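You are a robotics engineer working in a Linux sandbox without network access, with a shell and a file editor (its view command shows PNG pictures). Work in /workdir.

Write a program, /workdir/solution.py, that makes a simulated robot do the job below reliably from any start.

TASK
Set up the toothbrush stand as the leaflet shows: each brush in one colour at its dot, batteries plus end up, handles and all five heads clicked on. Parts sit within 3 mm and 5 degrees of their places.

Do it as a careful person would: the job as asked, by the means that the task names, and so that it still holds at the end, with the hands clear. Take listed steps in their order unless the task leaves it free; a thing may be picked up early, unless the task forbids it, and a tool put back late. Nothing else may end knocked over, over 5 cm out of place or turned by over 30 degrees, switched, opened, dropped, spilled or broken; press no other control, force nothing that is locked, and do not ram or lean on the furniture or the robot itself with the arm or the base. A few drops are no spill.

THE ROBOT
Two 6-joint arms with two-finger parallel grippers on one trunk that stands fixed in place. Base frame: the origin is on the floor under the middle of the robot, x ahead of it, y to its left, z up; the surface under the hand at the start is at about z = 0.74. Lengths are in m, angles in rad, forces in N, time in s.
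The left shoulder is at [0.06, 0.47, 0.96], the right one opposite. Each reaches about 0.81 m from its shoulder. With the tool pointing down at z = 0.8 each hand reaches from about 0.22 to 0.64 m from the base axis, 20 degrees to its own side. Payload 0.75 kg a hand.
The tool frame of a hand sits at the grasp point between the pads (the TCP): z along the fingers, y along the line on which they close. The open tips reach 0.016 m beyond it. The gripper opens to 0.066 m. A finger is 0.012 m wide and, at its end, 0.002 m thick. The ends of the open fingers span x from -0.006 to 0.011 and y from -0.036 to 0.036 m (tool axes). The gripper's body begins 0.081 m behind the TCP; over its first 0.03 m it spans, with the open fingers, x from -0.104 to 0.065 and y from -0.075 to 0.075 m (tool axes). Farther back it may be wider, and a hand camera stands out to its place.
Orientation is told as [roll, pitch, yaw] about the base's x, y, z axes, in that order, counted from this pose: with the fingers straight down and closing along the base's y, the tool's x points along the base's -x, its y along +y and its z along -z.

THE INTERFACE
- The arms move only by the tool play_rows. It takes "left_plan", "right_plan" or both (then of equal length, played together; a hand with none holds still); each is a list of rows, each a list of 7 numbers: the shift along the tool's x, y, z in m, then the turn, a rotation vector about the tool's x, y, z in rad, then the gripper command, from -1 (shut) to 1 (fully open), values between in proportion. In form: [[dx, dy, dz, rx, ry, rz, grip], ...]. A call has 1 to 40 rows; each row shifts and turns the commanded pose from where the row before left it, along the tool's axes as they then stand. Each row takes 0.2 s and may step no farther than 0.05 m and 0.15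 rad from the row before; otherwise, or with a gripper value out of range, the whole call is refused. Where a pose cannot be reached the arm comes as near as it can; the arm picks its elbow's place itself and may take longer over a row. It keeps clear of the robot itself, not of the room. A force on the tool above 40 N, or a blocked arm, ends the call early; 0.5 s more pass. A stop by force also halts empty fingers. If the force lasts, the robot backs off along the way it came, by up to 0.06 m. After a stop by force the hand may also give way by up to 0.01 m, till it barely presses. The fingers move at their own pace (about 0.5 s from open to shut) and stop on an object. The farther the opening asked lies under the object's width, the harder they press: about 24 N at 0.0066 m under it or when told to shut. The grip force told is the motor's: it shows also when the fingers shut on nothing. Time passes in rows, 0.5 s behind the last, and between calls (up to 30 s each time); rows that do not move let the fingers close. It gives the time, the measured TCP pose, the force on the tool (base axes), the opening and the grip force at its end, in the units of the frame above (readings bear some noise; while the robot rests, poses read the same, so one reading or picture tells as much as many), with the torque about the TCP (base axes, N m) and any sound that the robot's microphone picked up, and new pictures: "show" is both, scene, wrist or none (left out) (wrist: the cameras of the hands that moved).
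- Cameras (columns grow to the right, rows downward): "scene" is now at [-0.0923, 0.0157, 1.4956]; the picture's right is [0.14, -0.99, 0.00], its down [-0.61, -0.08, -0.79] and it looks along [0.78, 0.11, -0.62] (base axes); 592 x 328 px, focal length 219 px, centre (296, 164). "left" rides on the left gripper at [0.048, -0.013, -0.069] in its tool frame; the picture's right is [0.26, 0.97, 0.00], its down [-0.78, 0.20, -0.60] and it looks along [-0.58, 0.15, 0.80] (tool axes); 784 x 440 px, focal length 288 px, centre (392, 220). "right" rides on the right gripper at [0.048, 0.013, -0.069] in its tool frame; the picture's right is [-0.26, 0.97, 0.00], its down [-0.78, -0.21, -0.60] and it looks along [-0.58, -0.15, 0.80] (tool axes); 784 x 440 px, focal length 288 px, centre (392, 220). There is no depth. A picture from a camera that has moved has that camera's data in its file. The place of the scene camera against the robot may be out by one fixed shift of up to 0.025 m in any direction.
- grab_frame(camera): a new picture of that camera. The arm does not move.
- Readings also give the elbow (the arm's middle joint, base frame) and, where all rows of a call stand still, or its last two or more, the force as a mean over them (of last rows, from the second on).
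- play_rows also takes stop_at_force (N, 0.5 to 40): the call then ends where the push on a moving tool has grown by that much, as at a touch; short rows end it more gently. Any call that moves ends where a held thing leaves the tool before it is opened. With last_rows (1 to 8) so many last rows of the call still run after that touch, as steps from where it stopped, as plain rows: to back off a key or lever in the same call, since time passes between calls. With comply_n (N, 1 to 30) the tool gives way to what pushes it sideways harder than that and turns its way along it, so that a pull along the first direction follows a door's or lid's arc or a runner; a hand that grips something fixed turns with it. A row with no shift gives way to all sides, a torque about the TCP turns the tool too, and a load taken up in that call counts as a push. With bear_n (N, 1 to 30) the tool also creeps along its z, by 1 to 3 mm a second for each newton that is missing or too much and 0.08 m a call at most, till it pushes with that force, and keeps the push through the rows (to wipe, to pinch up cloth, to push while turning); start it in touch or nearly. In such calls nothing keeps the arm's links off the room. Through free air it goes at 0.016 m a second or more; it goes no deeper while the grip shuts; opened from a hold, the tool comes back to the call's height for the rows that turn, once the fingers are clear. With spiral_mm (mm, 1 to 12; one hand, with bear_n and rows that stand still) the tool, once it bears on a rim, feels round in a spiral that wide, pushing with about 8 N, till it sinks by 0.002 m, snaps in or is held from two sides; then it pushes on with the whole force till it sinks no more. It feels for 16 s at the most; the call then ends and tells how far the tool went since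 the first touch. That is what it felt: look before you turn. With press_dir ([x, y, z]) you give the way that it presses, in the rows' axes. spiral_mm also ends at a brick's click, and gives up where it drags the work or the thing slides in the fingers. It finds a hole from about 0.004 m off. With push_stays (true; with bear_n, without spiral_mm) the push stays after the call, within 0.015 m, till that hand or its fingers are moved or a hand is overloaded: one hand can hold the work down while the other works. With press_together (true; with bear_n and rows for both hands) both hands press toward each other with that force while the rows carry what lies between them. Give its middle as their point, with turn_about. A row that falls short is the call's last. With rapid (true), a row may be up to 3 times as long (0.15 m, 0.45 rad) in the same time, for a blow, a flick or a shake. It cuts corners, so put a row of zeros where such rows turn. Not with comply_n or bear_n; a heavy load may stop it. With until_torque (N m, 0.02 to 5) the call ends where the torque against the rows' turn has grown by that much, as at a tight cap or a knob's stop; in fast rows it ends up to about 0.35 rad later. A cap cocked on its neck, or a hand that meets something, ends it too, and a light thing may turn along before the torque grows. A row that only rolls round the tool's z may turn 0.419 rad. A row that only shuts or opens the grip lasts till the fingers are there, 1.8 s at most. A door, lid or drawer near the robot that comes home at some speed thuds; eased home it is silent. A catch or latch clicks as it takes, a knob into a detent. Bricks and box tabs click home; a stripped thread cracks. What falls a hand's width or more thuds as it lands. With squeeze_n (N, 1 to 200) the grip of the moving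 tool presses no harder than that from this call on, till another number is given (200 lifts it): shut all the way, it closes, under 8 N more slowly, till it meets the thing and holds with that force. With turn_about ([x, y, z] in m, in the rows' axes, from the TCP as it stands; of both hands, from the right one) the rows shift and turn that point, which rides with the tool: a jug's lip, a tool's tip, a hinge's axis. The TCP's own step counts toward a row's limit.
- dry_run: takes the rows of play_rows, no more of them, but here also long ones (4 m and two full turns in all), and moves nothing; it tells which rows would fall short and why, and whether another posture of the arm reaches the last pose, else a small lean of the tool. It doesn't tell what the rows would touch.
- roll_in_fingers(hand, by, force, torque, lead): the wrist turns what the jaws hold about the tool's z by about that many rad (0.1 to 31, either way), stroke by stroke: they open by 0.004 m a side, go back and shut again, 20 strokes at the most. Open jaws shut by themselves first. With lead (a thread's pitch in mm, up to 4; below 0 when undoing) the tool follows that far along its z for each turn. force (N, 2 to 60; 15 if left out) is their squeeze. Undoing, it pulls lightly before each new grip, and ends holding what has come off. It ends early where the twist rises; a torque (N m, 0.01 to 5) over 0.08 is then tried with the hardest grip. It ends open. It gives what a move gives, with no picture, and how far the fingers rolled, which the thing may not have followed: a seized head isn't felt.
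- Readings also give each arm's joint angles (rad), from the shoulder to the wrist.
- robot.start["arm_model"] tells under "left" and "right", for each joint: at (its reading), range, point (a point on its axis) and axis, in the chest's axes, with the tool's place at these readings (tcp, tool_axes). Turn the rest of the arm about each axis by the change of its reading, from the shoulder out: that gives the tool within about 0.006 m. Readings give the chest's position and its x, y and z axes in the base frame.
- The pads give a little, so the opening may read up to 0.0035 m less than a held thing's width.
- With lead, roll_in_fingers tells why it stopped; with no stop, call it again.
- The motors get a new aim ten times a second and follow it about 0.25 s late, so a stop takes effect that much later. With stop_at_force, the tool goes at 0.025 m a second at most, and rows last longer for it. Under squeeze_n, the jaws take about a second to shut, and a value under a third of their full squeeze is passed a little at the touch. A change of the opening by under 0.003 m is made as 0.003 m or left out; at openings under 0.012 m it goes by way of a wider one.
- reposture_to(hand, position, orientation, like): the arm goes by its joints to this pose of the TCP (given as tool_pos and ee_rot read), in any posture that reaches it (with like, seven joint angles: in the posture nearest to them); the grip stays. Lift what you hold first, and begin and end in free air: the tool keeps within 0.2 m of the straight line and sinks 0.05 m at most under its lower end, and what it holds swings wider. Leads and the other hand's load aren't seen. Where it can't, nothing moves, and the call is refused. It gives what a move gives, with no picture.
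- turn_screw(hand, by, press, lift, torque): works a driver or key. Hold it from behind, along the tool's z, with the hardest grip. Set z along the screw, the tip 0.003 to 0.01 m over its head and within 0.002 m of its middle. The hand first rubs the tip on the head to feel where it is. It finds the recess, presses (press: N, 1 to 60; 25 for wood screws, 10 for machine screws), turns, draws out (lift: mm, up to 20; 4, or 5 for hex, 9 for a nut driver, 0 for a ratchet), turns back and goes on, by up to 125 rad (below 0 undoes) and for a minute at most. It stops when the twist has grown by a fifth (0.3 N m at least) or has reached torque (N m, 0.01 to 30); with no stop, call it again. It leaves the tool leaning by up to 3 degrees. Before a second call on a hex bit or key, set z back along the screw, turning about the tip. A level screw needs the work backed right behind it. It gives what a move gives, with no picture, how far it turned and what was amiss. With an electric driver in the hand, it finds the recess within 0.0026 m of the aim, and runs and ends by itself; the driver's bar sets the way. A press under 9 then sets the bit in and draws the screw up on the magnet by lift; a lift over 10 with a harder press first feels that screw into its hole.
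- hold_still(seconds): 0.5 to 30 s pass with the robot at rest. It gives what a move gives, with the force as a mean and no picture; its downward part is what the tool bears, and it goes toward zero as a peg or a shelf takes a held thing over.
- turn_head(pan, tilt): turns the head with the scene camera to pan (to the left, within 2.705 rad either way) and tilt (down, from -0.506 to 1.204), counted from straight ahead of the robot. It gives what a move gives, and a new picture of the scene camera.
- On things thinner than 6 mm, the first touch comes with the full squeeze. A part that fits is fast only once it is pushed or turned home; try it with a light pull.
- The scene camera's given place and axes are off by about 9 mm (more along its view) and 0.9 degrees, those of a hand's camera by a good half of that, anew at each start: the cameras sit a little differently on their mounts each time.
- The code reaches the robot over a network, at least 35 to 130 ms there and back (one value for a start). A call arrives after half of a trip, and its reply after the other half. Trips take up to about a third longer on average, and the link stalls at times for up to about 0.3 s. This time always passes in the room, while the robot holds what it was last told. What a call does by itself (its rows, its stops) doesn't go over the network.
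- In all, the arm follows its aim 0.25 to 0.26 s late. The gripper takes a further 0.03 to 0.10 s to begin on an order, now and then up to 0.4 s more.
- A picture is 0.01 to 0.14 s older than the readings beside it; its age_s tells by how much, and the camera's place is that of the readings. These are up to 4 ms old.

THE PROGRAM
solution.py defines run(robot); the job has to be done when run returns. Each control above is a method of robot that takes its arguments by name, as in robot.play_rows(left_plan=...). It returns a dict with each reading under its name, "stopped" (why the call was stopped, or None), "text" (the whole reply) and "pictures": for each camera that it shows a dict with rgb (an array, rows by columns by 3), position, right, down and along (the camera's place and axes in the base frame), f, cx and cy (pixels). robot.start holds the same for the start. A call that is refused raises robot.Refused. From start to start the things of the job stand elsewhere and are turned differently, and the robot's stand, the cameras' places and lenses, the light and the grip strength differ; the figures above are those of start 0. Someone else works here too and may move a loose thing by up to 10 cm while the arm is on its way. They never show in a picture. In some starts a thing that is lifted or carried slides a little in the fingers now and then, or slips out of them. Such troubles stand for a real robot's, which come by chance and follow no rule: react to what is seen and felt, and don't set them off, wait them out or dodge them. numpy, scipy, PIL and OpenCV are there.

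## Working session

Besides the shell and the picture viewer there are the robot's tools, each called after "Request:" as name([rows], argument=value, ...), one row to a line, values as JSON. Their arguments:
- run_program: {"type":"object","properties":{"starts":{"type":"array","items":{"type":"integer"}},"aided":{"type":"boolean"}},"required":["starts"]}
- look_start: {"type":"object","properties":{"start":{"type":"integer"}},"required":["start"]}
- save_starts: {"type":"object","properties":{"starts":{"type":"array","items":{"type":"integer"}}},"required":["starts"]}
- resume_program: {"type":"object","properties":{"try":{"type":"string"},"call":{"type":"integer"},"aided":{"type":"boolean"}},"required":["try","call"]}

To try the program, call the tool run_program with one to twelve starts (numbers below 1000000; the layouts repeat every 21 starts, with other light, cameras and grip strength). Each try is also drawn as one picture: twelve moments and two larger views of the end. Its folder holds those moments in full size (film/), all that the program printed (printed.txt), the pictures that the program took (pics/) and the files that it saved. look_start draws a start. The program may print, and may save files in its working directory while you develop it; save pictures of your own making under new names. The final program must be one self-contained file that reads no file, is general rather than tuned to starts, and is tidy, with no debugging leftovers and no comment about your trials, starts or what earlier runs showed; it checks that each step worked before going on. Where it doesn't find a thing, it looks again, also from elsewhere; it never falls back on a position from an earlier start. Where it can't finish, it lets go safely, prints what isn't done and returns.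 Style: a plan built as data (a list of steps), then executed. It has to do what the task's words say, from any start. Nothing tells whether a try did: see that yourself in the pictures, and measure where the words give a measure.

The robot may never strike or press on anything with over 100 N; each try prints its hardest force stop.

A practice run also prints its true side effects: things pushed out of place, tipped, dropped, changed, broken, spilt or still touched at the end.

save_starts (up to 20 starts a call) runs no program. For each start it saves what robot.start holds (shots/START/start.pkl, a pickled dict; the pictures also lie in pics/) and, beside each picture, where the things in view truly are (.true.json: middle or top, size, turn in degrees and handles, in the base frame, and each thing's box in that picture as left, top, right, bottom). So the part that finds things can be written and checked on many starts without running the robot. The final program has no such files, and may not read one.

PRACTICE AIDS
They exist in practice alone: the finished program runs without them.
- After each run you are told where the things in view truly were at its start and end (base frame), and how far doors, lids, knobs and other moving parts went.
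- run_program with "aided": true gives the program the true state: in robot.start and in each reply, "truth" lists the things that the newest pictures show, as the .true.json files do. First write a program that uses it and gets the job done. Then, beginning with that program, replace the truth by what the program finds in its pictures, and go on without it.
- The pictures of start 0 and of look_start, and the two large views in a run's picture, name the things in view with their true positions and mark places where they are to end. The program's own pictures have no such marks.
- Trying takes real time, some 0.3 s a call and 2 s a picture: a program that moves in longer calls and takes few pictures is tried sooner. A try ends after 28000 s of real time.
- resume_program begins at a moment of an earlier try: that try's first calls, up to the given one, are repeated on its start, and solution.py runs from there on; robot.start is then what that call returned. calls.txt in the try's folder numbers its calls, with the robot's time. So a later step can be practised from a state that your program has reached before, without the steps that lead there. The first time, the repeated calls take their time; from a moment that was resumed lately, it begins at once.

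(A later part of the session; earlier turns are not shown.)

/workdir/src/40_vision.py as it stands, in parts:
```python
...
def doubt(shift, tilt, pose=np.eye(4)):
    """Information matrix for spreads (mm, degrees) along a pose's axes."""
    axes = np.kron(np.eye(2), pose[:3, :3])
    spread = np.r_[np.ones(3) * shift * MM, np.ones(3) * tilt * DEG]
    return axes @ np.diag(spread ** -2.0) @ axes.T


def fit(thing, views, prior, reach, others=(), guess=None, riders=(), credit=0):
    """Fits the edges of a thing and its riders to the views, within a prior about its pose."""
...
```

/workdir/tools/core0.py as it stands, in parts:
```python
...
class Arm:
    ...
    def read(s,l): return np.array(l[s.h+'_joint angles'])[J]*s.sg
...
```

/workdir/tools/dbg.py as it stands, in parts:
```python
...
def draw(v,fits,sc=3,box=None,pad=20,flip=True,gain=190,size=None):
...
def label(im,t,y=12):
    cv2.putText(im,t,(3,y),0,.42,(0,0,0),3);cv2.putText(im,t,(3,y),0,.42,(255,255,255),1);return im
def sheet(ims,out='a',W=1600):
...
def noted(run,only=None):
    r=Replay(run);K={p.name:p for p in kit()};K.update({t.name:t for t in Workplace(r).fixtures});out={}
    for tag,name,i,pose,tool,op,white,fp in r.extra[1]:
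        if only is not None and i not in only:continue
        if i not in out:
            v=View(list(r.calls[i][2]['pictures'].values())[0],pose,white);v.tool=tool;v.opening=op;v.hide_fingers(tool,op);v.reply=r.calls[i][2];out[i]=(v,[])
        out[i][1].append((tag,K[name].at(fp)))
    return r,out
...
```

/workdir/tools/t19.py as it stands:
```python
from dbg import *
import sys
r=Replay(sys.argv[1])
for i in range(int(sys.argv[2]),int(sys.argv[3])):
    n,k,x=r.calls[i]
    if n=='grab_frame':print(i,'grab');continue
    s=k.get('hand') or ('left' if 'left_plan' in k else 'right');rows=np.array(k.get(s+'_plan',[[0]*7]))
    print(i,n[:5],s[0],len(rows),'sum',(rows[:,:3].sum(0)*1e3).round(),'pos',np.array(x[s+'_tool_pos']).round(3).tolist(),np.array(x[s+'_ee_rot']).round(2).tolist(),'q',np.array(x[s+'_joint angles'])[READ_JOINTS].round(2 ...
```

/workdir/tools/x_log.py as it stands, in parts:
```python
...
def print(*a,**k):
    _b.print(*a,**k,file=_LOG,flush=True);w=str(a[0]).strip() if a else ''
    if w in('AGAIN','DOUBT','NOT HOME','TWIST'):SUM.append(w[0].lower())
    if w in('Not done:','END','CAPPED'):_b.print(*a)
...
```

View /workdir/view/a.png

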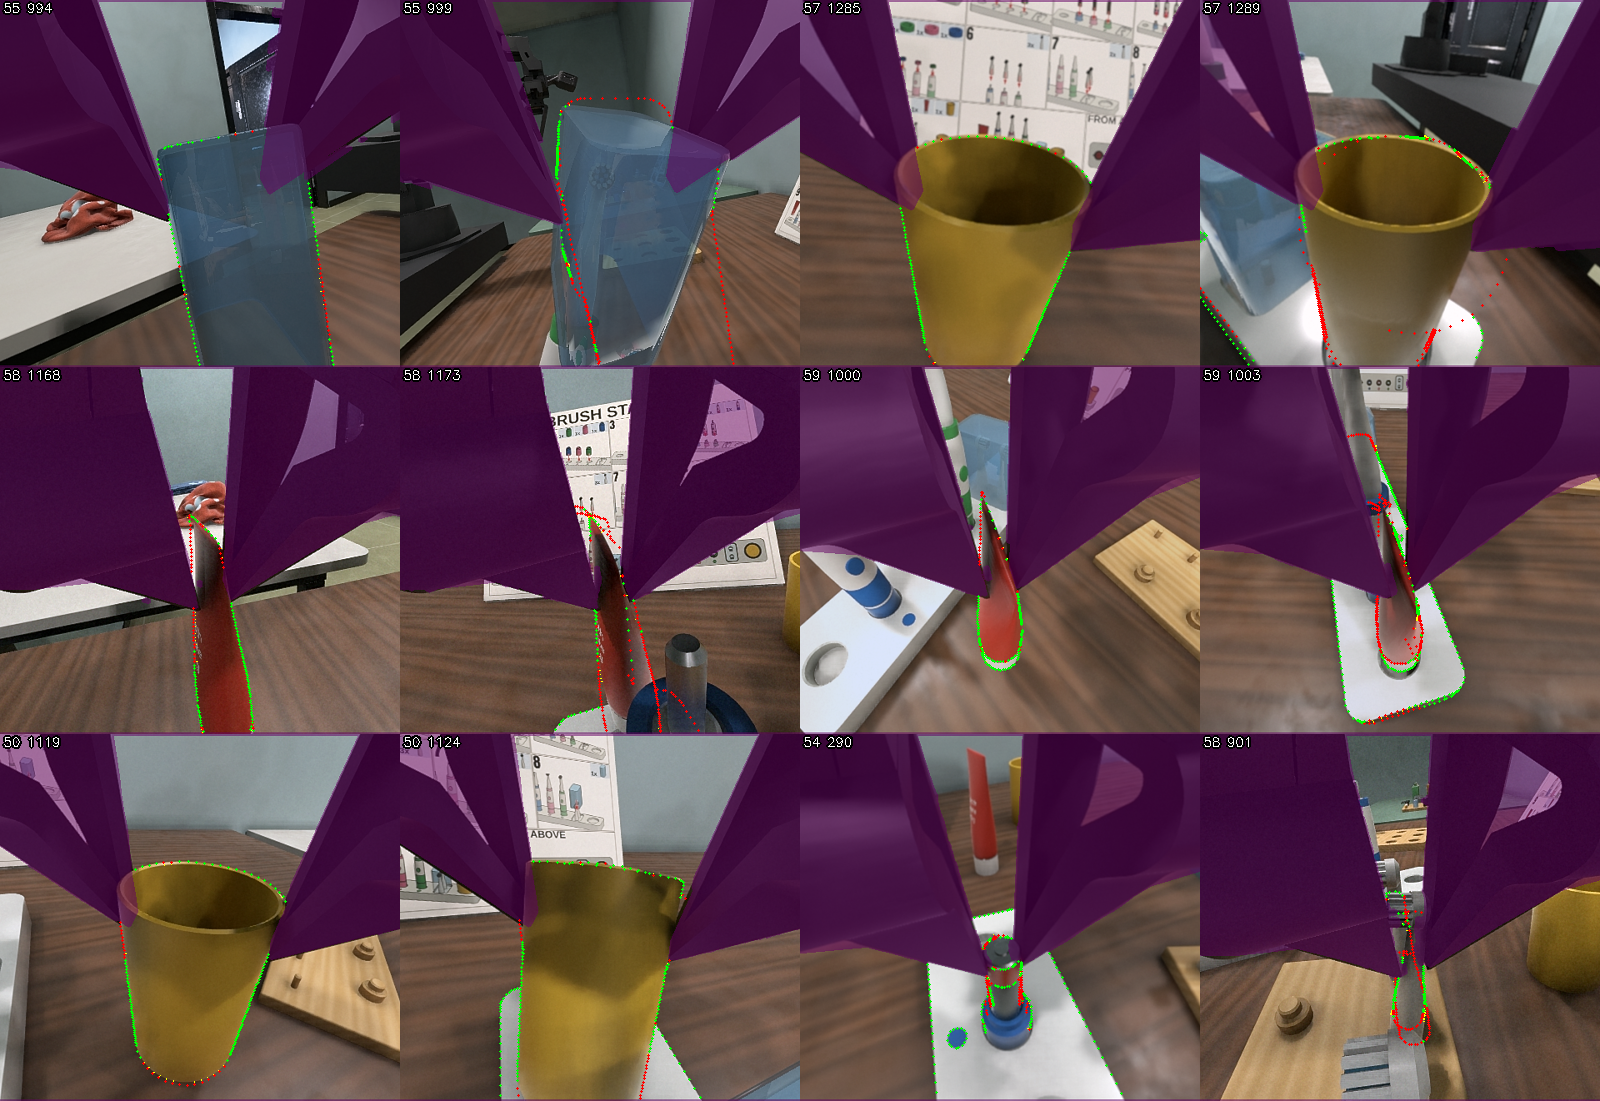

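```bash
cd /workdir/tools; python t19.py 029_start50 1115 1135 | cut -c1-220; awk '/^MARK 19/{f=1} f' ../runs/029_start50/trace.txt | head -60 | cut -c1-250; python t19.py 029_start55 990 1000 | cut -c1-220
```

```text
1115 grab
1116 play_ l 6 sum [0. 0. 0.] pos [0.414, -0.078, 0.813] [0.08, -0.42, -0.82] q [1.05, 1.02, 0.8, -0.22, 0.95, 0.34] F [-2.0, 3.0, 2.0] 56  
1117 play_ l 8 sum [-15.  -1. -30.] pos [0.41, -0.077, 0.822] [0.08, -0.4, -0.82] q [1.05, 1.0, 0.8, -0.2, 0.99, 0.33] F [1.0, 0.0, -4.0] 56  
1118 play_ l 3 sum [ -8.   2. -18.] pos [0.41, -0.077, 0.841] [0.08, -0.4, -0.82] q [1.05, 0.98, 0.77, -0.19, 1.03, 0.32] F [0.0, -2.0, -4.0] 56  
1119 grab
1120 play_ l 40 sum [-45. 186. -18.] pos [0.553, 0.052, 0.886] [0.08, -0.28, -0.64] q [0.74, 1.09, 0.38, -0.11, 1.4, 0.11] F [2.0, -1.0, -2.0] 56  
1121 play_ l 6 sum [11. -4. 47.] pos [0.564, 0.044, 0.864] [0.08, -0.4, -0.66] q [0.74, 1.0, 0.64, -0.12, 1.11, 0.12] F [-1.0, 2.0, 0.0] 56  
1122 play_ l 16 sum [ 5. -1. 11.] pos [0.561, 0.04, 0.85] [0.08, -0.39, -0.67] q [0.74, 1.02, 0.65, -0.12, 1.09, 0.12] F [1.0, -1.0, 1.0] 56  
1123 play_ l 16 sum [-1.  3. -2.] pos [0.562, 0.042, 0.846] [0.08, -0.39, -0.66] q [0.74, 1.02, 0.66, -0.13, 1.08, 0.13] F [3.0, -3.0, 1.0] 56  
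1124 grab
1125 play_ r 23 sum [-301.  173.  369.] pos [0.562, -0.09, 0.834] [0.01, -1.0, 1.62] q [0.39, 1.0, 1.01, 1.13, 1.07, -1.8] F [-4.0, -2.0, 2.0] 66  
1126 play_ r 2 sum [0. 0. 0.] pos [0.563, -0.09, 0.834] [0.01, -1.0, 1.62] q [0.39, 1.0, 1.01, 1.14, 1.07, -1.8] F [-2.0, -1.0, 2.0] 66  
1127 grab
1128 grab
1129 play_ l 26 sum [ 10. -10.  -8.] pos [0.556, 0.037, 0.846] [0.24, -0.83, -0.76] q [0.8, 0.79, 1.31, -0.9, 0.34, 0.9] F [0.0, -0.0, 1.0] 56  
1130 play_ l 17 sum [ 2. -0.  1.] pos [0.556, 0.036, 0.844] [0.23, -0.83, -0.75] q [0.8, 0.8, 1.3, -0.91, 0.35, 0.91] F [0.0, 0.0, 2.0] 56  
1131 play_ l 17 sum [ 1.  0. -0.] pos [0.557, 0.036, 0.844] [0.23, -0.83, -0.75] q [0.8, 0.8, 1.3, -0.9, 0.35, 0.9] F [-0.0, -1.0, 3.0] 56  
1132 grab
1133 grab
1134 play_ l 17 sum [3. 2. 1.] pos [0.557, 0.038, 0.844] [0.2, -0.84, -0.72] q [0.79, 0.8, 1.31, -0.88, 0.33, 0.91] F [-2.0, 1.0, 4.0] 56  
MARK 19 1105
STEP cup cup cup [('left', 0.5, 24, 56)] call 1105 t2015 cpu175
  [1109]pre cup m0.84/0.84 n126 [-1.3  2.3  0.3] [ 0.8 -0.3 -0.3]
  [1113]pre cup m0.82/0.82 n146 [ 0.  -0.1 -0.5] [0.1 0.  0. ]
 at [1.65 0.07 0.65]
  [1115]pre cup m0.78/0.78 n150 [-0.3  0.4 -0.1] [ 0.3  0.1 -0. ]
 at [ 1.86 -2.16  0.1 ]
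 grip [-0.  -0.  -0.2  0.2  0.2  0. ] 56.0 9.4
 lift [0.9, 0.0, -3.8] [ -1.49   1.68 -10.4 ]
  [1119]held cup m0.78/0.78 n131 [-0.4  0.4 -0.1] [-0.2 -0.3  0.1]
  [1124]held cup m0.16/0.16 n124 [ 1.4 -0.7 -0.8] [-0.  -0.1  0.1]
  [1124]slip cup m0.89/0.89 n105 [ 19.1  -4.5 -18.1] [ 2.9 24.2 -2.8]
  [1124]stand stand m0.98/0.98 n27 [ 0.   0.4 -0.3] [-0.  0.  0.]
 miss [ 25.17 -10.47 -22.72] [ -9.9 -23.    2.2]
 spotter [   1.01 -231.82   62.12] 1.0
  [1127]held cup m0.87/0.87 n105 [ 0. -0. -0.] [ 0.  0. -0.]
  [1127]stand stand m0.97/0.97 n27 [-0.2 -0.5  0.6] [-0. -0. -0.]
  [1128]stand stand m0.85/0.91 n144 [-1.4 -0.7 -1.4] [ 0.1 -0.1  0. ]
  [1128]side cup m0.85/0.85 n77 [ 1.  -0.1 -0.2] [-0.4  0.5  0.2]
 miss [ 24.06 -11.31 -21.61] [ -9.4 -23.6   2.2]
  [1132]held cup m0.99/0.99 n24 [ 0.7 -0.3 -0.6] [-0.3 -0.5  0.5]
  [1132]stand stand m0.00/0.00 n0 [0. 0. 0.] [-0. -0. -0.]
  [1133]stand stand m0.83/0.88 n141 [-1.9 -0.5 -0.2] [ 0.1 -0.2  0.1]
  [1133]side cup m0.93/0.93 n72 [ 1.4 -1.4  1.2] [ 0.5  0.3 -0. ]
 miss [ -0.41   2.49 -14.86] [-0.4  0.4 -0. ]
  [1138]held cup m1.00/1.00 n25 [1.3 0.4 0.2] [ 0.  -0.6 -0.1]
  [1138]stand stand m1.00/1.00 n18 [-0.1  1.1  0. ] [-0. -0.  0.]
  [1139]stand stand m0.86/0.92 n142 [-2.1 -0.7  0.7] [ 0.1 -0.2  0.1]
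  [1139]side cup m0.92/0.92 n72 [ 0.1 -0.4  0.9] [ 0.1  0.5 -0. ]
 miss [ -0.76   3.3  -14.7 ] [ 1.1  0.  -0. ]
  [1144]held cup m1.00/1.00 n24 [1.2 0.3 0. ] [-0.1 -0.5  0.1]
  [1144]stand stand m0.00/0.00 n0 [0. 0. 0.] [-0. -0. -0.]
  [1145]stand stand m0.87/0.92 n142 [-2.  -0.6  1.3] [ 0.1 -0.3  0.1]
  [1145]side cup m0.93/0.93 n72 [ 0.7 -1.1  1.1] [ 0.5  0.2 -0. ]
 miss [  0.12   1.37 -14.31] [0.3 0.3 0. ]
  [1150]held cup m1.00/1.00 n23 [1.2 0.7 0.2] [ 0.1 -0.5 -0.2]
  [1150]stand stand m0.93/0.93 n19 [-0.1  1.3  0.1] [-0. -0.  0.]
  [1151]stand stand m0.87/0.92 n146 [-1.9 -0.6  1.7] [ 0.1 -0.3  0.1]
  [1151]side cup m0.91/0.91 n73 [-0.3 -0.3  0.9] [0.1 0.8 0. ]
 miss [ -0.28   2.09 -13.28] [ 1.1 -0.5 -0. ]
   7:13.6(14) [ 4.2 -0.9]
  [1153]held cup m0.00/0.00 n0 [-0. -0.  0.] [-0.  0. -0.]
  [1153]slip cup m0.00/0.00 n0 [-9.4 -0.   8.5] [  0. -12.   0.]
  [1153]slip cup m0.00/0.00 n0 [-32.4  -0.   18.8] [  0. -36.   0.]
  [1153]stand stand m0.00/0.00 n0 [0. 0. 0.] [0. 0. 0.]
  [1154]stand stand m0.87/0.92 n146 [-2.  -0.6  1.7] [ 0.1 -0.3  0.1]
  [1154]side cup m0.92/0.92 n73 [ 0.1 -1.1 -0.1] [ 0.4 -0.3 -0.1]
 miss [ -4.64   2.   -13.75] [0.8 0.7 0. ]
 ENTRY cup [-4.6  2. ] 6.6
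AGAIN
  [1157]held cup m1.00/1.00 n14 [ 1.5 -0.1 -0.8] [-0.2 -1.4  0.3]
  [1157]stand stand m0.88/0.88 n18 [-0.2  1.2 -0.1] [-0.  0.  0.]
  [1158]stand stand m0.86/0.92 n147 [-2.  -0.5  1.8] [ 0.1 -0.3  0.1]
  [1158]side cup m0.93/0.93 n73 [1.4 0.3 0.8] [-0.1  1.5  0.1]
 miss [ -2.15   2.01 -13.28] [ 1.4 -0.2 -0. ]
  [1163]held cup m0.00/0.00 n0 [0. 0. 0.] [0. 0. 0.]
  [1163]slip cup m0.00/0.00 n0 [-9.4 -0.   8.5] [  0. -12.   0.]
  [1163]slip cup m0.00/0.00 n1 [-32.4  -0.   18.8] [  0. -36.   0.]
  [1163]stand stand m0.00/0.00 n0 [0. 0. 0.] [-0. -0. -0.]
  [1164]stand stand m0.86/0.93 n148 [-1.9 -0.5  1.9] [ 0.1 -0.3  0.1]
990 grab
991 play_ r 6 sum [0. 0. 0.] pos [0.471, -0.41, 0.82] [0.06, -0.86, -1.86] q [0.44, 0.77, 1.45, -0.65, 1.54, 2.51] F [0.0, 1.0, 2.0] 39  
992 play_ r 8 sum [-24.   7. -25.] pos [0.473, -0.409, 0.842] [0.07, -0.86, -1.87] q [0.44, 0.73, 1.45, -0.65, 1.57, 2.49] F [2.0, 1.0, -4.0] 39  
993 play_ r 3 sum [-16.   1. -13.] pos [0.472, -0.409, 0.862] [0.07, -0.86, -1.86] q [0.44, 0.69, 1.44, -0.65, 1.61, 2.46] F [-1.0, -0.0, -4.0] 39  
994 grab
995 play_ r 40 sum [ -48.  248. -187.] pos [0.508, -0.151, 1.039] [0.03, -0.09, 0.42] q [0.61, 0.75, 0.49, 0.01, 1.81, 0.2] F [-4.0, -3.0, -1.0] 39  
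996 play_ r 28 sum [-26. 100. 161.] pos [0.468, 0.06, 0.936] [-0.04, -0.82, 1.79] q [0.73, 0.96, 0.65, 0.75, 1.15, -1.23] F [4.0, 2.0, 14.0] 42 pop 
997 play_ r 16 sum [9. 2. 8.] pos [0.47, 0.059, 0.934] [-0.05, -0.83, 1.8] q [0.72, 0.96, 0.66, 0.76, 1.13, -1.25] F [-6.0, -7.0, 16.0] 43  
998 play_ r 16 sum [10.  2.  5.] pos [0.476, 0.053, 0.929] [-0.06, -0.82, 1.8] q [0.71, 0.96, 0.68, 0.75, 1.12, -1.26] F [-1.0, -3.0, 17.0] 45  
999 grab
```

```bash
cd /workdir/tools; cat > t33.py <<'E'
from dbg import *
import sys
ims=[]
for a in sys.argv[1:]:
    run,js=a.split(':');js=[int(j) for j in js.split(',')]
    r,N=noted(run,js)
    for j in js:
        v,L=N[j];t=[t for g,t in L if g in('held','side')][0]
        f=fit(t,[v],doubt(1e-3,1e-3),3,[],credit=.3);g=fit(t,[v],doubt(1e-3,1e-3),3,[],credit=1)
        ims.append(label(draw(v,f,pad=25,size=(400,520)),f'{run[-2:]} {j} {f.match:.2f} {g.match:.2f}'))
sheet(ims)
E
python t33.py 029_start44:812 029_start58:901,1173 029_start57:1289 029_start59:1003 029_start54:282,290 029_start46:859 029_start50:1124 029_start55:999
```

```text
(no output)
```

View /workdir/view/a.png

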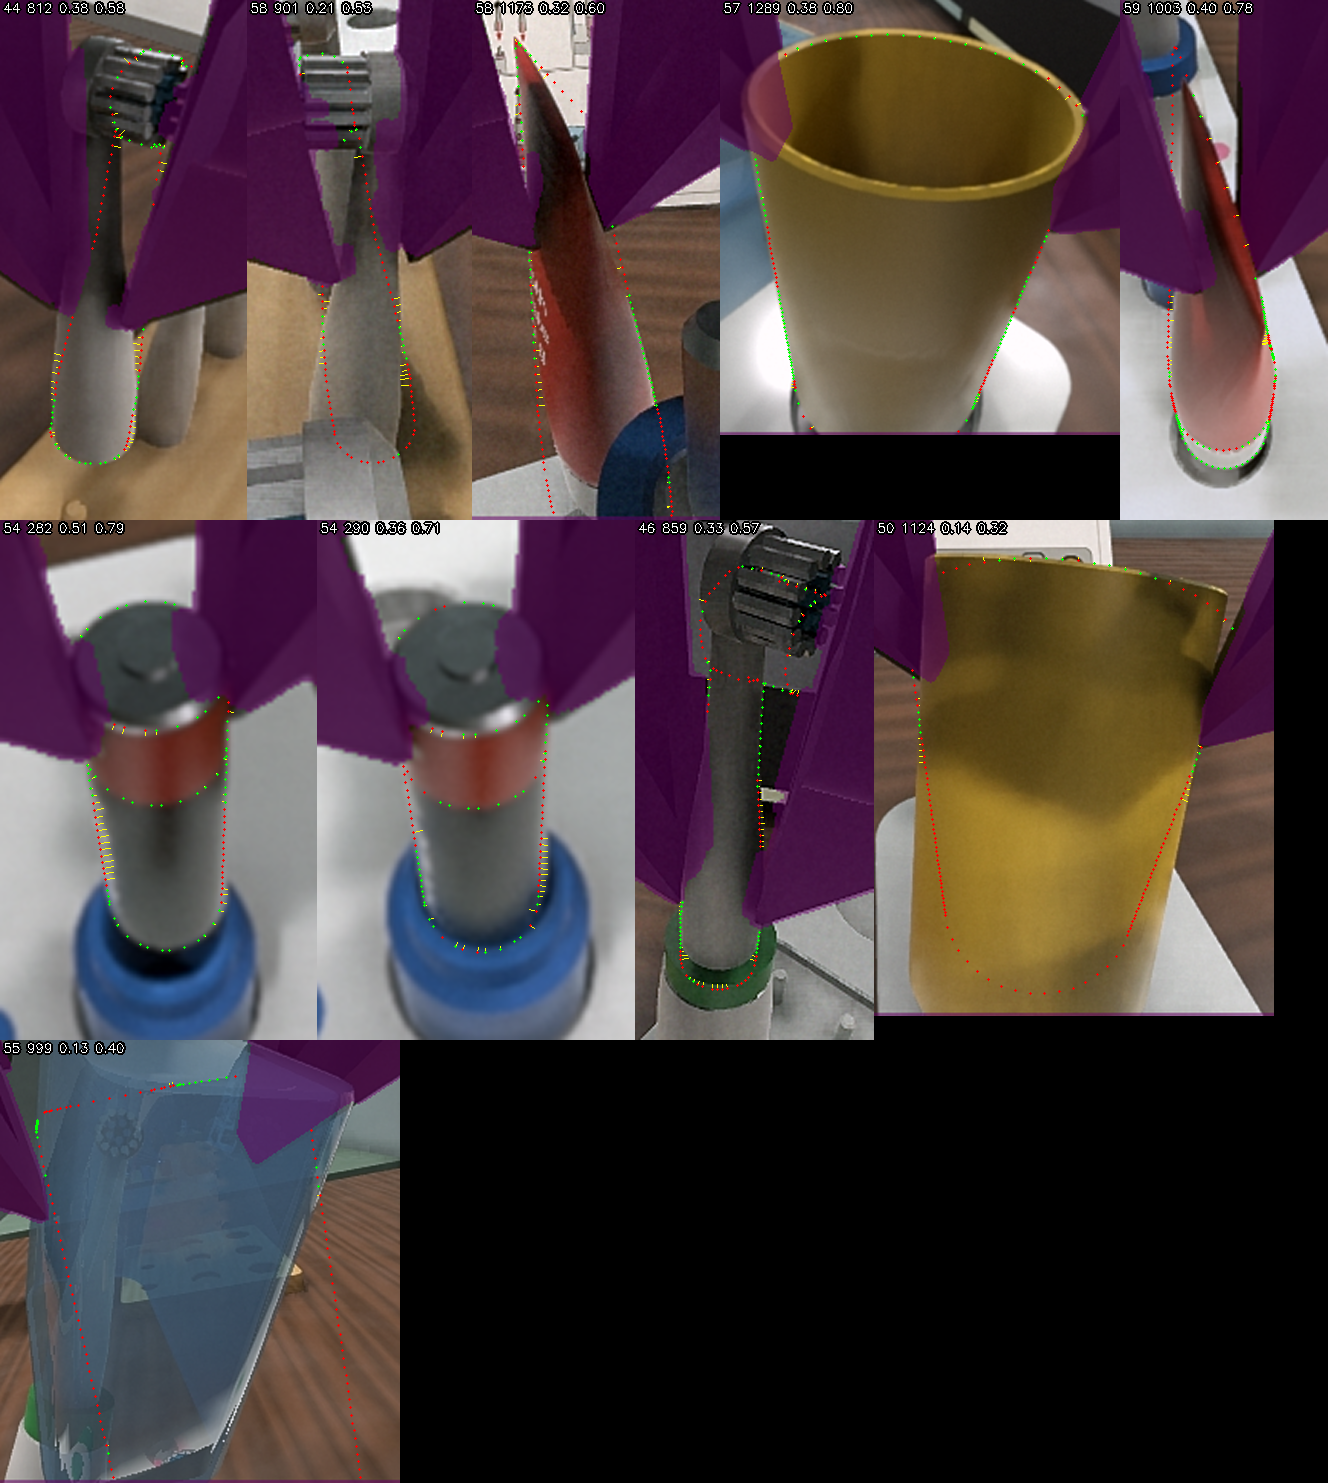

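```bash
cd /workdir; cat > tools/t34.py <<'E'
import re,glob,sys,numpy as np
for f in sorted(glob.glob(f'/workdir/runs/02[5-9]*/*.txt')):
    if not f.endswith(('trace.txt','printed.txt')):continue
    L=open(f).read().split('\n');out=[];n=0;G=''
    for i,l in enumerate(L):
        m=re.match(r'\s+\[(\d+)\](held|slip) (.*?) m([\d.]+)/\S+ n(\d+) \[(.*)\] \[(.*)\]',l)
        if l.startswith('STEP'):n=0;G=re.sub(r".*?\[\('.*?', [\d.]+, (\d+), (\d+)\).*",r'\1/\2',l)
        if not m:continue
        n+=m[2]=='held'
        s=np.array(m[6].split(),float);r=np.array(m[7].split(),float)
        if n<4 and float(m[4])>0.6 and (np.linalg.norm(s)>(5 if n==1 else 3) or np.linalg.norm(r)>(5 if n==1 else 3)) and abs(r[1])<30:out.append(f"   {m[1]}#{n}{m[2][0]} {m[3].split()[-1]} {G} {m[4]} {s.round().astype(int)} {r.round().astype(int)}")
    if out:print(f.split('/')[-2],*out[:5],sep='\n')
E
python tools/t34.py | head -90; grep -h "left the tool" runs/02[5-9]*/trace.txt runs/02[5-8]*/printed.txt | cut -c1-200 | head -20
```

```text
026_start21
   812#1h tube 24/28 0.86 [ 0 -1  7] [1 2 1]
026_start24
   574#1h tube 32/28 0.77 [-2  1  5] [2 2 2]
026_start26
   950#2h hood 32/40 0.92 [-1  2  4] [-1 -2  1]
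   1145#1h tube 56/28 0.63 [-1  0  6] [-1  4  2]
026_start30
   301#2h hood  0.73 [1 1 6] [-1 -1  0]
028_start1
   141#2h case 16/26 0.68 [0 0 2] [0 3 0]
   275#2h battery 16/14 0.76 [-1  0  4] [0 2 0]
   1020#1h hood 40/40 0.71 [-4  0 -4] [0 0 0]
   1133#1h tube 40/28 0.69 [0 1 5] [ 1  5 -1]
   1227#1h tube 48/28 0.62 [1 0 3] [ 1  5 -1]
028_start10
   200#2h case 24/26 0.92 [1 0 4] [0 0 0]
028_start26
   234#2h case 16/26 0.85 [0 0 4] [1 2 0]
   1099#1h tube 32/28 0.62 [-1  1  6] [1 1 0]
   1247#1h tube 32/28 0.77 [0 1 6] [ 1  5 -1]
028_start3
   1160#1h tube 24/28 0.78 [-1  1  8] [1 2 0]
028_start30
   1003#1h tube 24/10 0.72 [0 0 5] [-1  2  0]
028_start35
   1180#1h tube 16/10 0.71 [-1 -2  5] [2 1 0]
028_start7
   353#1h battery 8/14 0.72 [1 0 7] [0 0 0]
029_start42
   1130#1h tube 24/26 0.70 [1 0 8] [0 4 0]
   1165#1h tube 32/26 0.87 [-1  0  8] [-1  2  0]
029_start44
   97#1h tube  0.71 [-3  2  8] [0 2 0]
   812#1s head 24/10 0.77 [-1 -3 -3] [  2 -17  -1]
029_start46
   192#2h case 8/26 0.74 [0 0 7] [ 0 -1  0]
   259#2h case 8/26 0.78 [0 0 4] [0 0 0]
   733#2h head 8/10 0.73 [2 0 2] [0 4 0]
   1062#1h tube 48/26 0.73 [-2  0  5] [0 5 0]
029_start48
   826#2h head 16/13 0.62 [-1  0  4] [ 0 -7  0]
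   1023#1h tube 16/26 0.87 [-4  0 11] [-1  1  0]
   1060#1h tube 32/26 0.79 [-1  0  9] [0 3 0]
029_start50
   244#2h battery 8/14 0.61 [ 1  0 -3] [0 0 0]
   1039#1h tube 32/10 0.69 [ 0 -1  9] [0 2 0]
   1068#1h tube 8/10 0.80 [-2  0  9] [0 2 0]
   1124#2s cup 24/56 0.89 [ 19  -4 -18] [ 3 24 -3]
   1348#2s cup 24/56 0.69 [ 22  -4 -16] [ 2 26 -3]
029_start51
   142#1h tube  0.64 [-2 -3  6] [1 3 0]
   943#2h head 24/13 0.66 [0 0 1] [-1  3  0]
   1268#1h tube 32/10 0.66 [-2  0  8] [0 3 0]
   1299#1h tube 32/26 0.65 [0 0 8] [1 3 0]
029_start53
   987#1h tube 32/10 0.85 [-1  0  8] [0 2 0]
   1021#1h tube 32/10 0.95 [ 0  0 10] [0 0 0]
029_start54
   146#2h case 48/26 0.80 [ 0  0 -1] [0 3 0]
   230#2h case 48/26 0.87 [ 0  0 -1] [0 4 0]
   1123#1h tube 40/26 0.82 [0 0 5] [0 0 0]
029_start55
   751#3h head 24/10 0.89 [0 0 0] [ 1 -3  0]
   1004#3h hood 48/40 0.69 [ 3 -2  2] [-1  1  3]
029_start57
   1248#1h tube 32/26 0.85 [-1  1  8] [-1  3  0]
029_start58
   247#2h case 40/26 0.92 [0 0 0] [0 3 0]
   1227#1h tube 48/26 0.83 [-1  2  6] [-2  2  2]
   1265#1h tube 32/26 0.82 [1 0 8] [ 1  6 -1]
   1297#1h tube 32/26 0.81 [-3  0  8] [0 0 0]
   1301#2h tube 32/26 0.74 [0 0 1] [ 1  3 -1]
029_start59
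   958#2h hood 48/40 0.73 [2 1 2] [-1  0  0]
   1000#1h tube 0/10 0.82 [ 0 -1  8] [0 2 0]
TROUBLE Stopped('the right hand was stopped: stopped in row 6 (right hand): the held thing left the tool; the commanded pose is now the measured one') 116
TROUBLE Stopped('the left hand was stopped: stopped in row 26 (left hand): the held thing left the tool; the commanded pose is now the measured one') 115
TROUBLE Stopped('the right hand was stopped: stopped in row 8 (right hand): the held thing left the tool; the commanded pose is now the measured one') 1252
TROUBLE Stopped('the right hand was stopped: stopped in row 3 (right hand): the held thing left the tool; the commanded pose is now the measured one') 1262
TROUBLE Stopped('the left hand was stopped: stopped in row 13 (left hand): the held thing left the tool; the commanded pose is now the measured one') 835
TROUBLE Stopped('the left hand was stopped: stopped in row 34 (left hand): the held thing left the tool; the commanded pose is now the measured one') 118
TROUBLE Stopped('the left hand was stopped: stopped in row 21 (left hand): the held thing left the tool; the commanded pose is now the measured one') 152
```

```bash
cd /workdir/runs; grep -l "left the tool" 02[5-9]*/*.txt | grep -v calls; awk '/call 732 /{f=1} f' 029_start55/trace.txt | grep -vE "stand stand|base " | head -48 | cut -c1-200; echo; awk '/call 785 /{f=1} f' 029_start57/trace.txt | grep -vE "stand stand|base " | head -14 | cut -c1-200;  awk '/call 961 /{f=1} f' 029_start57/trace.txt | grep -vE "stand stand|base " | head -24 | cut -c1-200; awk '/call 1233 /{f=1} f' 029_start57/trace.txt | head -14 | cut -c1-200
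```

```text
026_start26/printed.txt
028_start7/printed.txt
029_start48/trace.txt
029_start55/trace.txt
029_start57/trace.txt
STEP head pink head [('right', 0.9, 24, 10)] call 732 t1381 cpu135
  [736]board peg board m0.83/0.79 n429 [-1.1 -1.6 -0.2] [-0.3  0.5 -0.2]
  [736]pre head m0.88/0.89 n113 [-0.3 -0.3  0.8] [ 0. -0.  0.]
  [740]pre head m0.78/0.80 n174 [ 0.5  0.2 -0.4] [-0.2  0.1  0. ]
 at [0.93 0.57 1.29]
 grip [-0.1  0.3  0.   2.5  1.3 -1.2] 9.9 28.1
 lift [5.5, 3.6, -3.5] [-2.25 -0.82 -6.68]
  [744]held head m0.87/0.88 n81 [-0.2  0.6 -0.6] [-1.  -1.4  0.4]
  [748]held head m0.88/0.90 n70 [ 0.1 -0.1 -0.4] [ 0.6 -1.1 -0.2]
 miss [ -0.23   1.59 -34.03] [-1.5  0.1 -0.1]
 spotter [ 71.15 147.99  44.  ] 0.98
  [751]held head m0.89/0.91 n72 [-0.  -0.  -0.5] [ 0.9 -3.  -0.3]
  [752]side head m0.90/0.90 n33 [-0.7  2.5 -3.3] [-1.4 -1.  -0.1]
 miss [  0.67  -0.27 -30.99] [-3.2 -0.  -0.1]
  [757]held head m0.93/0.93 n74 [ 1.1  0.7 -4.3] [ 0.2 -2.4 -0.1]
  [758]side head m0.66/0.66 n37 [-1.1  1.8 -2. ] [-0.8 -1.1 -0. ]
 miss [ -0.98   0.82 -22.19] [-1.9 -0.   0.1]
  [762]held head m0.91/0.91 n74 [ 1.  -0.  -2.1] [ 0.2 -3.9 -0.2]
  [763]side head m0.50/0.50 n36 [-1.   1.6 -1.8] [-0.6 -0.9 -0. ]
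 miss [ -0.01  -0.57 -23.08] [-2.9 -1.1  0.1]
  [765]held head m0.86/0.87 n78 [ 1.1  0.1 -2.2] [-0.3 -1.4  0. ]
  [766]side head m0.60/0.60 n37 [-0.7  1.2 -1.6] [-0.6 -0.8  0. ]
 miss [  0.04  -0.39 -21.72] [-0.1 -0.4 -0.2]
   18:19.6(1) [-0.4  1.3]   14:16.1(1) [-0.6  0.9]   13:16.4(2) [-0.5  1.1]
  [770]held head m0.88/0.88 n79 [ 0.8  0.1 -1.9] [ 0.2 -3.1 -0.2]
  [771]side head m0.57/0.57 n35 [-0.7  1.2 -1.7] [-0.5 -0.6 -0. ]
 miss [  0.19  -1.89 -16.17] [-2.9 -0.7 -0.3]
TROUBLE Trouble('the head has slid too far in the fingers') 772
  [779]held head m0.94/0.95 n82 [ 0.7  0.1 -1.9] [ 0.1 -1.6 -0.1]
   6:6.8(1) [-0.   0.6]   4:5.4(2) [-0.2  0.5]   2:4.1(7) [0.  0.6]   -0:4.1(10) [0.1 0.6]   -2:4.0(12) [0.3 0.7]
STEP head pink head [('right', 0.2, 24, 13)] call 792 t1510 cpu141
  [794]pre head m0.02/0.02 n111 [-1.2  0.3 -0.3] [-0. -0. -0.]
TROUBLE Lost('the head is not where it was') 795
STEP head pink head [('right', 0.4, 24, 13)] call 802 t1532 cpu148
  [805]board peg board m0.83/0.89 n279 [-2.4 -1.4  0.5] [-0.2  0.9  1.4]
  [805]pre head m0.88/0.89 n109 [0.9 0.4 0.4] [-0. -0. -0.]
  [809]pre head m0.80/0.81 n194 [ 0.6 -0.3 -0.8] [-0.2 -0.   0. ]
 at [ 0.69 -0.16  1.35]
 grip [ 0.2  0.3  0.1  0.5 -0.7  0.2] 12.8 27.6
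 lift [1.3, 1.1, -2.8] [-1.5  -0.24 -1.78]
  [813]held head m0.80/0.81 n130 [ 0.3 -0.3 -0.1] [ 0.3 -0.1 -0.1]
  [816]held head m0.72/0.73 n112 [-0.  -0.  -0.1] [ 0.1 -0.6 -0.1]
 miss [ -1.91   1.1  -31.72] [-0.5  0.4  0.2]
 spotter [ 30.42 161.37  44.  ] 0.93
  [819]held head m0.71/0.72 n109 [ 0.1  0.  -0. ] [-0.1  0.1  0. ]
  [820]side head m0.72/0.72 n25 [-0.8  2.2 -2.2] [-0.1 -0.1 -0. ]
 miss [ -0.82  -0.01 -28.64] [-0.5  0.2  0.2]
  [822]held head m0.74/0.75 n113 [ 1.1  0.5 -2.9] [ 0.  -0.3 -0. ]

STEP head pink head [('right', 1.0, 24, 10)] call 785 t1488 cpu149
  [791]board peg board m0.79/0.88 n399 [ 0.  -2.3 -0.1] [ 0.1 -1.   0.5]
  [791]pre head m0.79/0.79 n98 [-0.3  0.4  0.3] [ 0.4 -0.7  0. ]
  [795]pre head m0.63/0.63 n150 [ 0.5 -0.   0.5] [ 0.  -0.8  0. ]
 at [0.95 0.58 3.04]
  [797]pre head m0.64/0.64 n150 [ 0.4 -0.1  0.2] [ 0.1 -0.8  0. ]
 at [ 0.75 -0.08  2.98]
  [799]pre head m0.67/0.67 n150 [ 0.4 -0.3 -0.2] [ 0.1 -0.8  0. ]
 at [ 0.64 -0.51  3.23]
  [801]pre head m0.63/0.63 n150 [ 0.6 -0.1  0. ] [ 0.1 -0.8  0. ]
 at [ 1.02 -0.78  3.13]
TROUBLE Trouble('the fingers did not get round the head') 802
STEP head pink head [('right', 1.0, 24, 10)] call 806 t1532 cpu152
  [809]board peg board m0.73/0.84 n404 [-0.1 -0.6 -0.4] [-0.2 -0.8 -0.1]
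STEP head hood head [('left', 0.1, 24, 13)] call 961 t1865 cpu171
  [965]pre head m0.28/0.28 n116 [-1.9  2.5  1.2] [-0.1  0.   0. ]
TROUBLE Lost('the head is not where it was') 966
TROUBLE DeadEnd('the head was not found') 1193
MARK 17 1193
STEP hood hood hood [('right', 0.9, 48, 40)] call 1193 t2285 cpu292
  [1198]pre hood m0.80/0.80 n102 [ 0.1 -1.2  5.2] [ 0.5 -0.6  2.4]
  [1200]pre hood m0.89/0.89 n92 [-0.3  2.9  0.6] [ 0.8 -0.7 -0.2]
  [1204]pre hood m0.72/0.72 n111 [ 0.9  0.4 -0.1] [ 0.6 -0.7  0.3]
 at [-0.45 -0.14  1.04]
 grip [ 1.3  0.1 -0.7 -0.8 -2.6  5.5] 39.4 10.7
 lift [0.8, 0.1, -4.0] [-1.3   0.21 -5.99]
  [1208]held hood m0.67/0.67 n97 [2.2 0.4 1.8] [ 0.2 -0.1  0.3]
  [1211]held hood m0.80/0.80 n96 [ 0.  -0.2  0.1] [-0.1 -0.1 -0.1]
 miss [ -1.18   0.21 -83.66] [0.4 0.1 0.1]
  [1214]held hood m0.77/0.77 n95 [0.  0.1 0. ] [ 0.  -0.1  0.2]
 miss [  0.14   0.12 -76.16] [ 0.1 -0.2  0.2]
   59:59.9(2) [-0.7  1.2]   42:42.9(1) [-0.2  1.5]   26:24.2(1) [-0.6 -0.7]   9:9.9(2) [-0.8  0. ]  [1219]held hood m0.78/0.78 n96 [ 0.3  0.4 -0.6] [-0.2  0.1  0.1]
 miss [  2.65  -0.32 -10.63] [-0.5 -0.1 -0.4]
   6:6.0(1) [-2.   0.8]   2:1.9(1) [-0.2  0.1]   0:-0.2(2) [-0.2 -0. ]
  [1223]held hood m0.73/0.73 n97 [-0.  -0.1  0.1] [ 0.1 -0.1 -0.1]
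 miss [ 0.29 -0.1   0.33] [ 0.1  0.1 -0. ]
 ENTRY hood [ 0.3 -0.1] -5.3
   4N:-0.4(11) [-0.1  0.7] 0.1 
STEP tube tube tube [('right', 0.8, 32, 26), ('right', 1.0, 24, 26)] call 1233 t2390 cpu296
  [1235]pre tube m0.78/0.78 n161 [-1.2 -3.3  3.1] [ 0.1  0.3 -0. ]
  [1238]pre tube m0.86/0.84 n161 [-1.1  0.   1.1] [ 0.2  0.5 -0. ]
  [1242]pre tube m0.88/0.88 n214 [-0.9 -0.6  0.8] [-0.1  0.9 -0. ]
 at [ 0.56 -0.09 -1.83]
  [1244]pre tube m0.89/0.88 n210 [-1.3 -0.2 -0.1] [-0.1  0.9 -0. ]
 at [-1.48 -1.3  -1.77]
 grip [ 0.2 -0.1  0.5  0.5 -1.1 -0.5] 26.4 8.3
 lift [2.8, 0.8, -3.3] [-1.02  0.55 -4.35]
  [1248]held tube m0.85/0.83 n208 [-0.7  0.8  8. ] [-0.7  3.   0.4]
  [1250]held tube m0.23/0.29 n126 [-1.7 -0.2 -6.9] [ 0.4  0.4 -0.3]
  [1250]slip tube m0.19/0.21 n185 [ 2.9 -2.5 -3.5] [-0.6 13.6  0.5]
  [1250]slip tube m0.19/0.20 n178 [ 22.9  -0.6 -28.7] [-1.5 58.4  3.3]
TROUBLE Stopped('the right hand was stopped: stopped in row 8 (right hand): the held thing left the tool; the commanded pose is now the measured one') 1252
```

```bash
cd /workdir; cat src/78_slide.py; cat build.py; grep -n "def shifted" -A8 src/10_geometry.py; head -30 src/10_geometry.py
```

```text
# --------------------------------------------------------- sliding the stand

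# Walls of the stand that the jaws can pinch: x, y, the tool's azimuth, width
# and how deep the fingertips go (mm and degrees).
WALLS = [(-128, 0, 90, 32, 8), (-17.5, 0, 90, 31, 8), (181.4, 0, 90, 18, 6),
         (146, 34.6, 0, 16.5, 6), (146, -34.6, 0, 16.5, 6)]
WALL_MARGIN = 8 * MM
FRICTION_RADIUS = 0.14
STRIDE = 0.02
STROKE_COST = 0.25


@dataclass
class Drag:
    """Strokes that slide the stand, each as (wall, its poses on the way)."""
    cost: float
    end: np.ndarray
    strokes: list
    swept: frozenset


def levels(places):
    """Poses on the table for rows of (x, y, yaw)."""
    poses = np.zeros((*places.shape[:-1], 4, 4)) + np.eye(4)
    cos, sin = np.cos(places[..., 2]), np.sin(places[..., 2])
    poses[..., :2, :2] = np.stack([cos, -sin, sin, cos], -1).reshape(*cos.shape, 2, 2)
    poses[..., :2, 3], poses[..., 2, 3] = places[..., :2], TABLE
    return poses


def wall_grasps(wall):
    x, y, azimuth, _, depth = wall
    return np.array([tool_pose(np.array([x, y, STAND_TOP - depth + 2.5 * np.sin(tilt * DEG)]) * MM,
                               (azimuth + flip) * DEG, tilt * DEG) @ frame(-FINGERTIP)
                     for tilt in (12, 0, 24) for flip in (0, 180)])


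class Slider:
    """Finds where the stand has to be for the hands to do all steps, and a way there."""

    def __init__(self, place):
        self.place, self.rated = place, {}
        self.grasps = {part.kind: Grasps(place, part) for part in kit()}

    def stretch(self, pose):
        """A quick measure of how far the arms have to reach with the stand in a pose."""
        far = {name: [length(carry(pose, X * x * MM)[:2] - hand.arm.shoulder[:2])
                      for hand in self.place.hands] for name, x in SOCKET_X.items()}
        over = [min(far["tube"]) - 0.58, min(far["cup"]) - 0.62, min(far["hood"]) - 0.58,
                *(far[colour][0] - 0.68 for colour in COLOURS),
                *(far[colour][1] - 0.69 for colour in COLOURS)]
        return 12 * np.maximum(over, 0).sum()

    def trouble(self, pose):
        """What the steps would cost beyond the usual with the stand in a pose."""
        stand = self.place.stand.at(pose)
        parts, total = finished(stand), 0
        fixtures = [stand, *(thing for thing in self.place.things() if thing.kind == "leaflet")]
        for number in (18, 17, 19, 16, 12, 14, 0, 2, 6, 8, 9, 11):
            part = parts[number]
            costs = self.grasps[part.kind].costs(part.pose, fixtures + parts[:number], True)
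            costs = costs.reshape(2, -1).min(1)
            sources = [other.middle for other in self.place.things() if other.kind == part.kind]
            nearer = int(np.mean(sources, axis=0)[1] < 0.1) if sources else 0
            total += max(0, min(costs[nearer], costs.min() + RELAY.get(part.kind, 0.2)) - 0.6)
            if total > 9:
                break
        return total

    def strokes(self, drag):
        """The drags that are one straight pull on one wall longer."""
        things = self.place.things(self.place.stand)
        outlines = [carry(thing.pose, thing.shape.skin[thing.shape.skin[:, 2] < 0.05][::4]
                          if thing.upright else thing.shape.skin[::4]) for thing in things]
        ways = np.array([turn(Z * angle * DEG)[:2, 0] for angle in range(0, 360, 15)])
        for wall in WALLS:
            places, path = np.tile(drag.end, (len(ways), 1)), []
            for _ in range(9):
                path.append(places)
                arm = levels(places)[:, :2, :2] @ np.array(wall[:2]) * MM
                spin = ((arm[:, 0] * ways[:, 1] - arm[:, 1] * ways[:, 0])
                        / (FRICTION_RADIUS ** 2 + (arm ** 2).sum(1)))
                places = places + STRIDE * np.c_[ways - spin[:, None] * arm[:, ::-1] * [-1, 1], spin]
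            path = np.stack(path, 1)
            poses = levels(path)
            tools = poses[:, :, None] @ wall_grasps(wall)
            reached = np.array([hand.arm.leeway(tools.reshape(-1, 4, 4)).reshape(tools.shape[:3])
                                for hand in self.place.hands]) > 0.15
            fine = np.logical_and.accumulate(reached, axis=2)
            fine = fine.any((0, 3)) & (path[..., 0] - 0.19 * np.abs(np.cos(path[..., 2])) > 0.2)
            fine &= path[..., 0] > 0.35
            hits = []
            for thing, outline in zip(things, outlines):
                local = (outline[:, :2] - path[:, :, None, :2]) @ poses[:, :, :2, :2]
                gaps = length(np.maximum(np.abs(local) - STAND.high[:2], 0)).min(-1)
                hits.append(np.logical_or.accumulate(gaps < np.minimum(gaps[:, :1] - MM, 0.016), 1))
                if thing.kind in ("board", "leaflet"):
                    fine &= ~hits[-1]
            for way, count in zip(*np.nonzero(np.logical_and.accumulate(fine, axis=1))):
                swept = drag.swept | {thing for thing, hit in zip(things, hits) if hit[way, count]}
                if count > 1:
                    yield Drag(drag.cost + STROKE_COST + 0.04 * count + 0.4 * len(swept - drag.swept),
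                               path[way, count], [*drag.strokes, (wall, poses[way, :count + 1])],
                               swept)

    def hold(self, stroke, things):
        """The hand and grasp that clear the things best during a stroke, with the gap."""
        wall, poses = stroke
        best, balls = (-1, None, None), gripper_balls(wall[3] * MM + 2 * WALL_MARGIN)
        for hand, grasp in itertools.product(self.place.hands, wall_grasps(wall)):
            tools = poses @ grasp
            if hand.arm.leeway(tools).min() > 0.15:
                tools = np.array([*tools, *shifted(tools[[0, -1]], Z * 0.04)])
                gap = min(self.place.clearance(tools, balls, things, table=False).min(), 0.02)
                if gap > best[0]:
                    best = (gap, hand, grasp)
        return best

    def plan(self, gain):
        """The best drag of up to three strokes; none unless it is better by some gain."""
        stand = self.place.stand
        start = Drag(0, np.r_[stand.pose[:2, 3], yaw_of(stand.pose)], [], frozenset())
        cells, fresh = {None: start}, [start]
        best, rated = (self.trouble(stand.pose) - gain, start), 0

        def promise(drag):
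            return drag.cost + self.stretch(levels(drag.end))

        for _ in range(3):
            grown, fresh = {}, [drag for drag in fresh if drag.cost + STROKE_COST < best[0]]
            for drag in (longer for drag in fresh for longer in self.strokes(drag)):
                cell = tuple(np.round(drag.end / (0.03, 0.03, 10 * DEG)))
                if cell not in cells or drag.cost < cells[cell].cost:
                    cells[cell] = grown[cell] = drag
            fresh = sorted(grown.values(), key=promise)[:120:3]
        for drag in sorted(cells.values(), key=promise):
            if drag.cost >= best[0]:
                continue
            fixed = [thing for thing in self.place.things(stand) if thing not in drag.swept]
            if all(self.hold(stroke, fixed)[0] > 0.008 for stroke in drag.strokes):
                best = min(best, (drag.cost + self.trouble(levels(drag.end)), drag),
                           key=lambda choice: choice[0])
                rated += 1
                if rated > (25 if best[0] < 6 else 80):
                    break
        self.cost = best[0]
        return best[1]
import glob,sys
txt=''.join(open(f).read() for f in sorted(glob.glob('/workdir/src/[0-9]*.py')))
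import re
txt=re.sub(r'\n{4,}','\n\n\n',txt).rstrip()+'\n'
open('/workdir/tools/sol.py','w').write(txt)
for f in sys.argv[1:]: txt+='\n\n'+open(f).read()
open('/workdir/solution.py','w').write(txt)
print(txt.count('\n'),'lines')
79:def shifted(pose, shift):
80-    moved = pose.copy()
81-    moved[..., :3, 3] += shift
82-    return moved
83-
84-
85-def nudged(pose, step):
86-    """The pose shifted by step[:3] and turned about its origin by step[3:]."""
87-    return frame(pose[:3, 3] + step[:3], turn(step[3:]) @ pose[:3, :3])
"""Sets up the toothbrush stand as its leaflet shows.

The hand cameras find every thing by fitting its known shape to the pictures.
Views of the stand calibrate both arms.  The stand is slid to where both arms
reach all of it, and the parts are then put on in the order of the leaflet,
each one steered by camera, pushed home and checked.

Lengths are in metres and angles in radians, except in the shape tables (mm).
A pose is a 4 x 4 matrix.
"""
import contextlib
import copy
import itertools
from dataclasses import dataclass, field, replace

import cv2
import numpy as np
from scipy.spatial.distance import cdist
from scipy.spatial.transform import Rotation

# ---------------------------------------------------------------- geometry

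MM = 0.001
DEG = np.pi / 180
TABLE = 0.74
X, Y, Z = np.eye(3)


class Trouble(Exception):
    """A step did not work out."""
```

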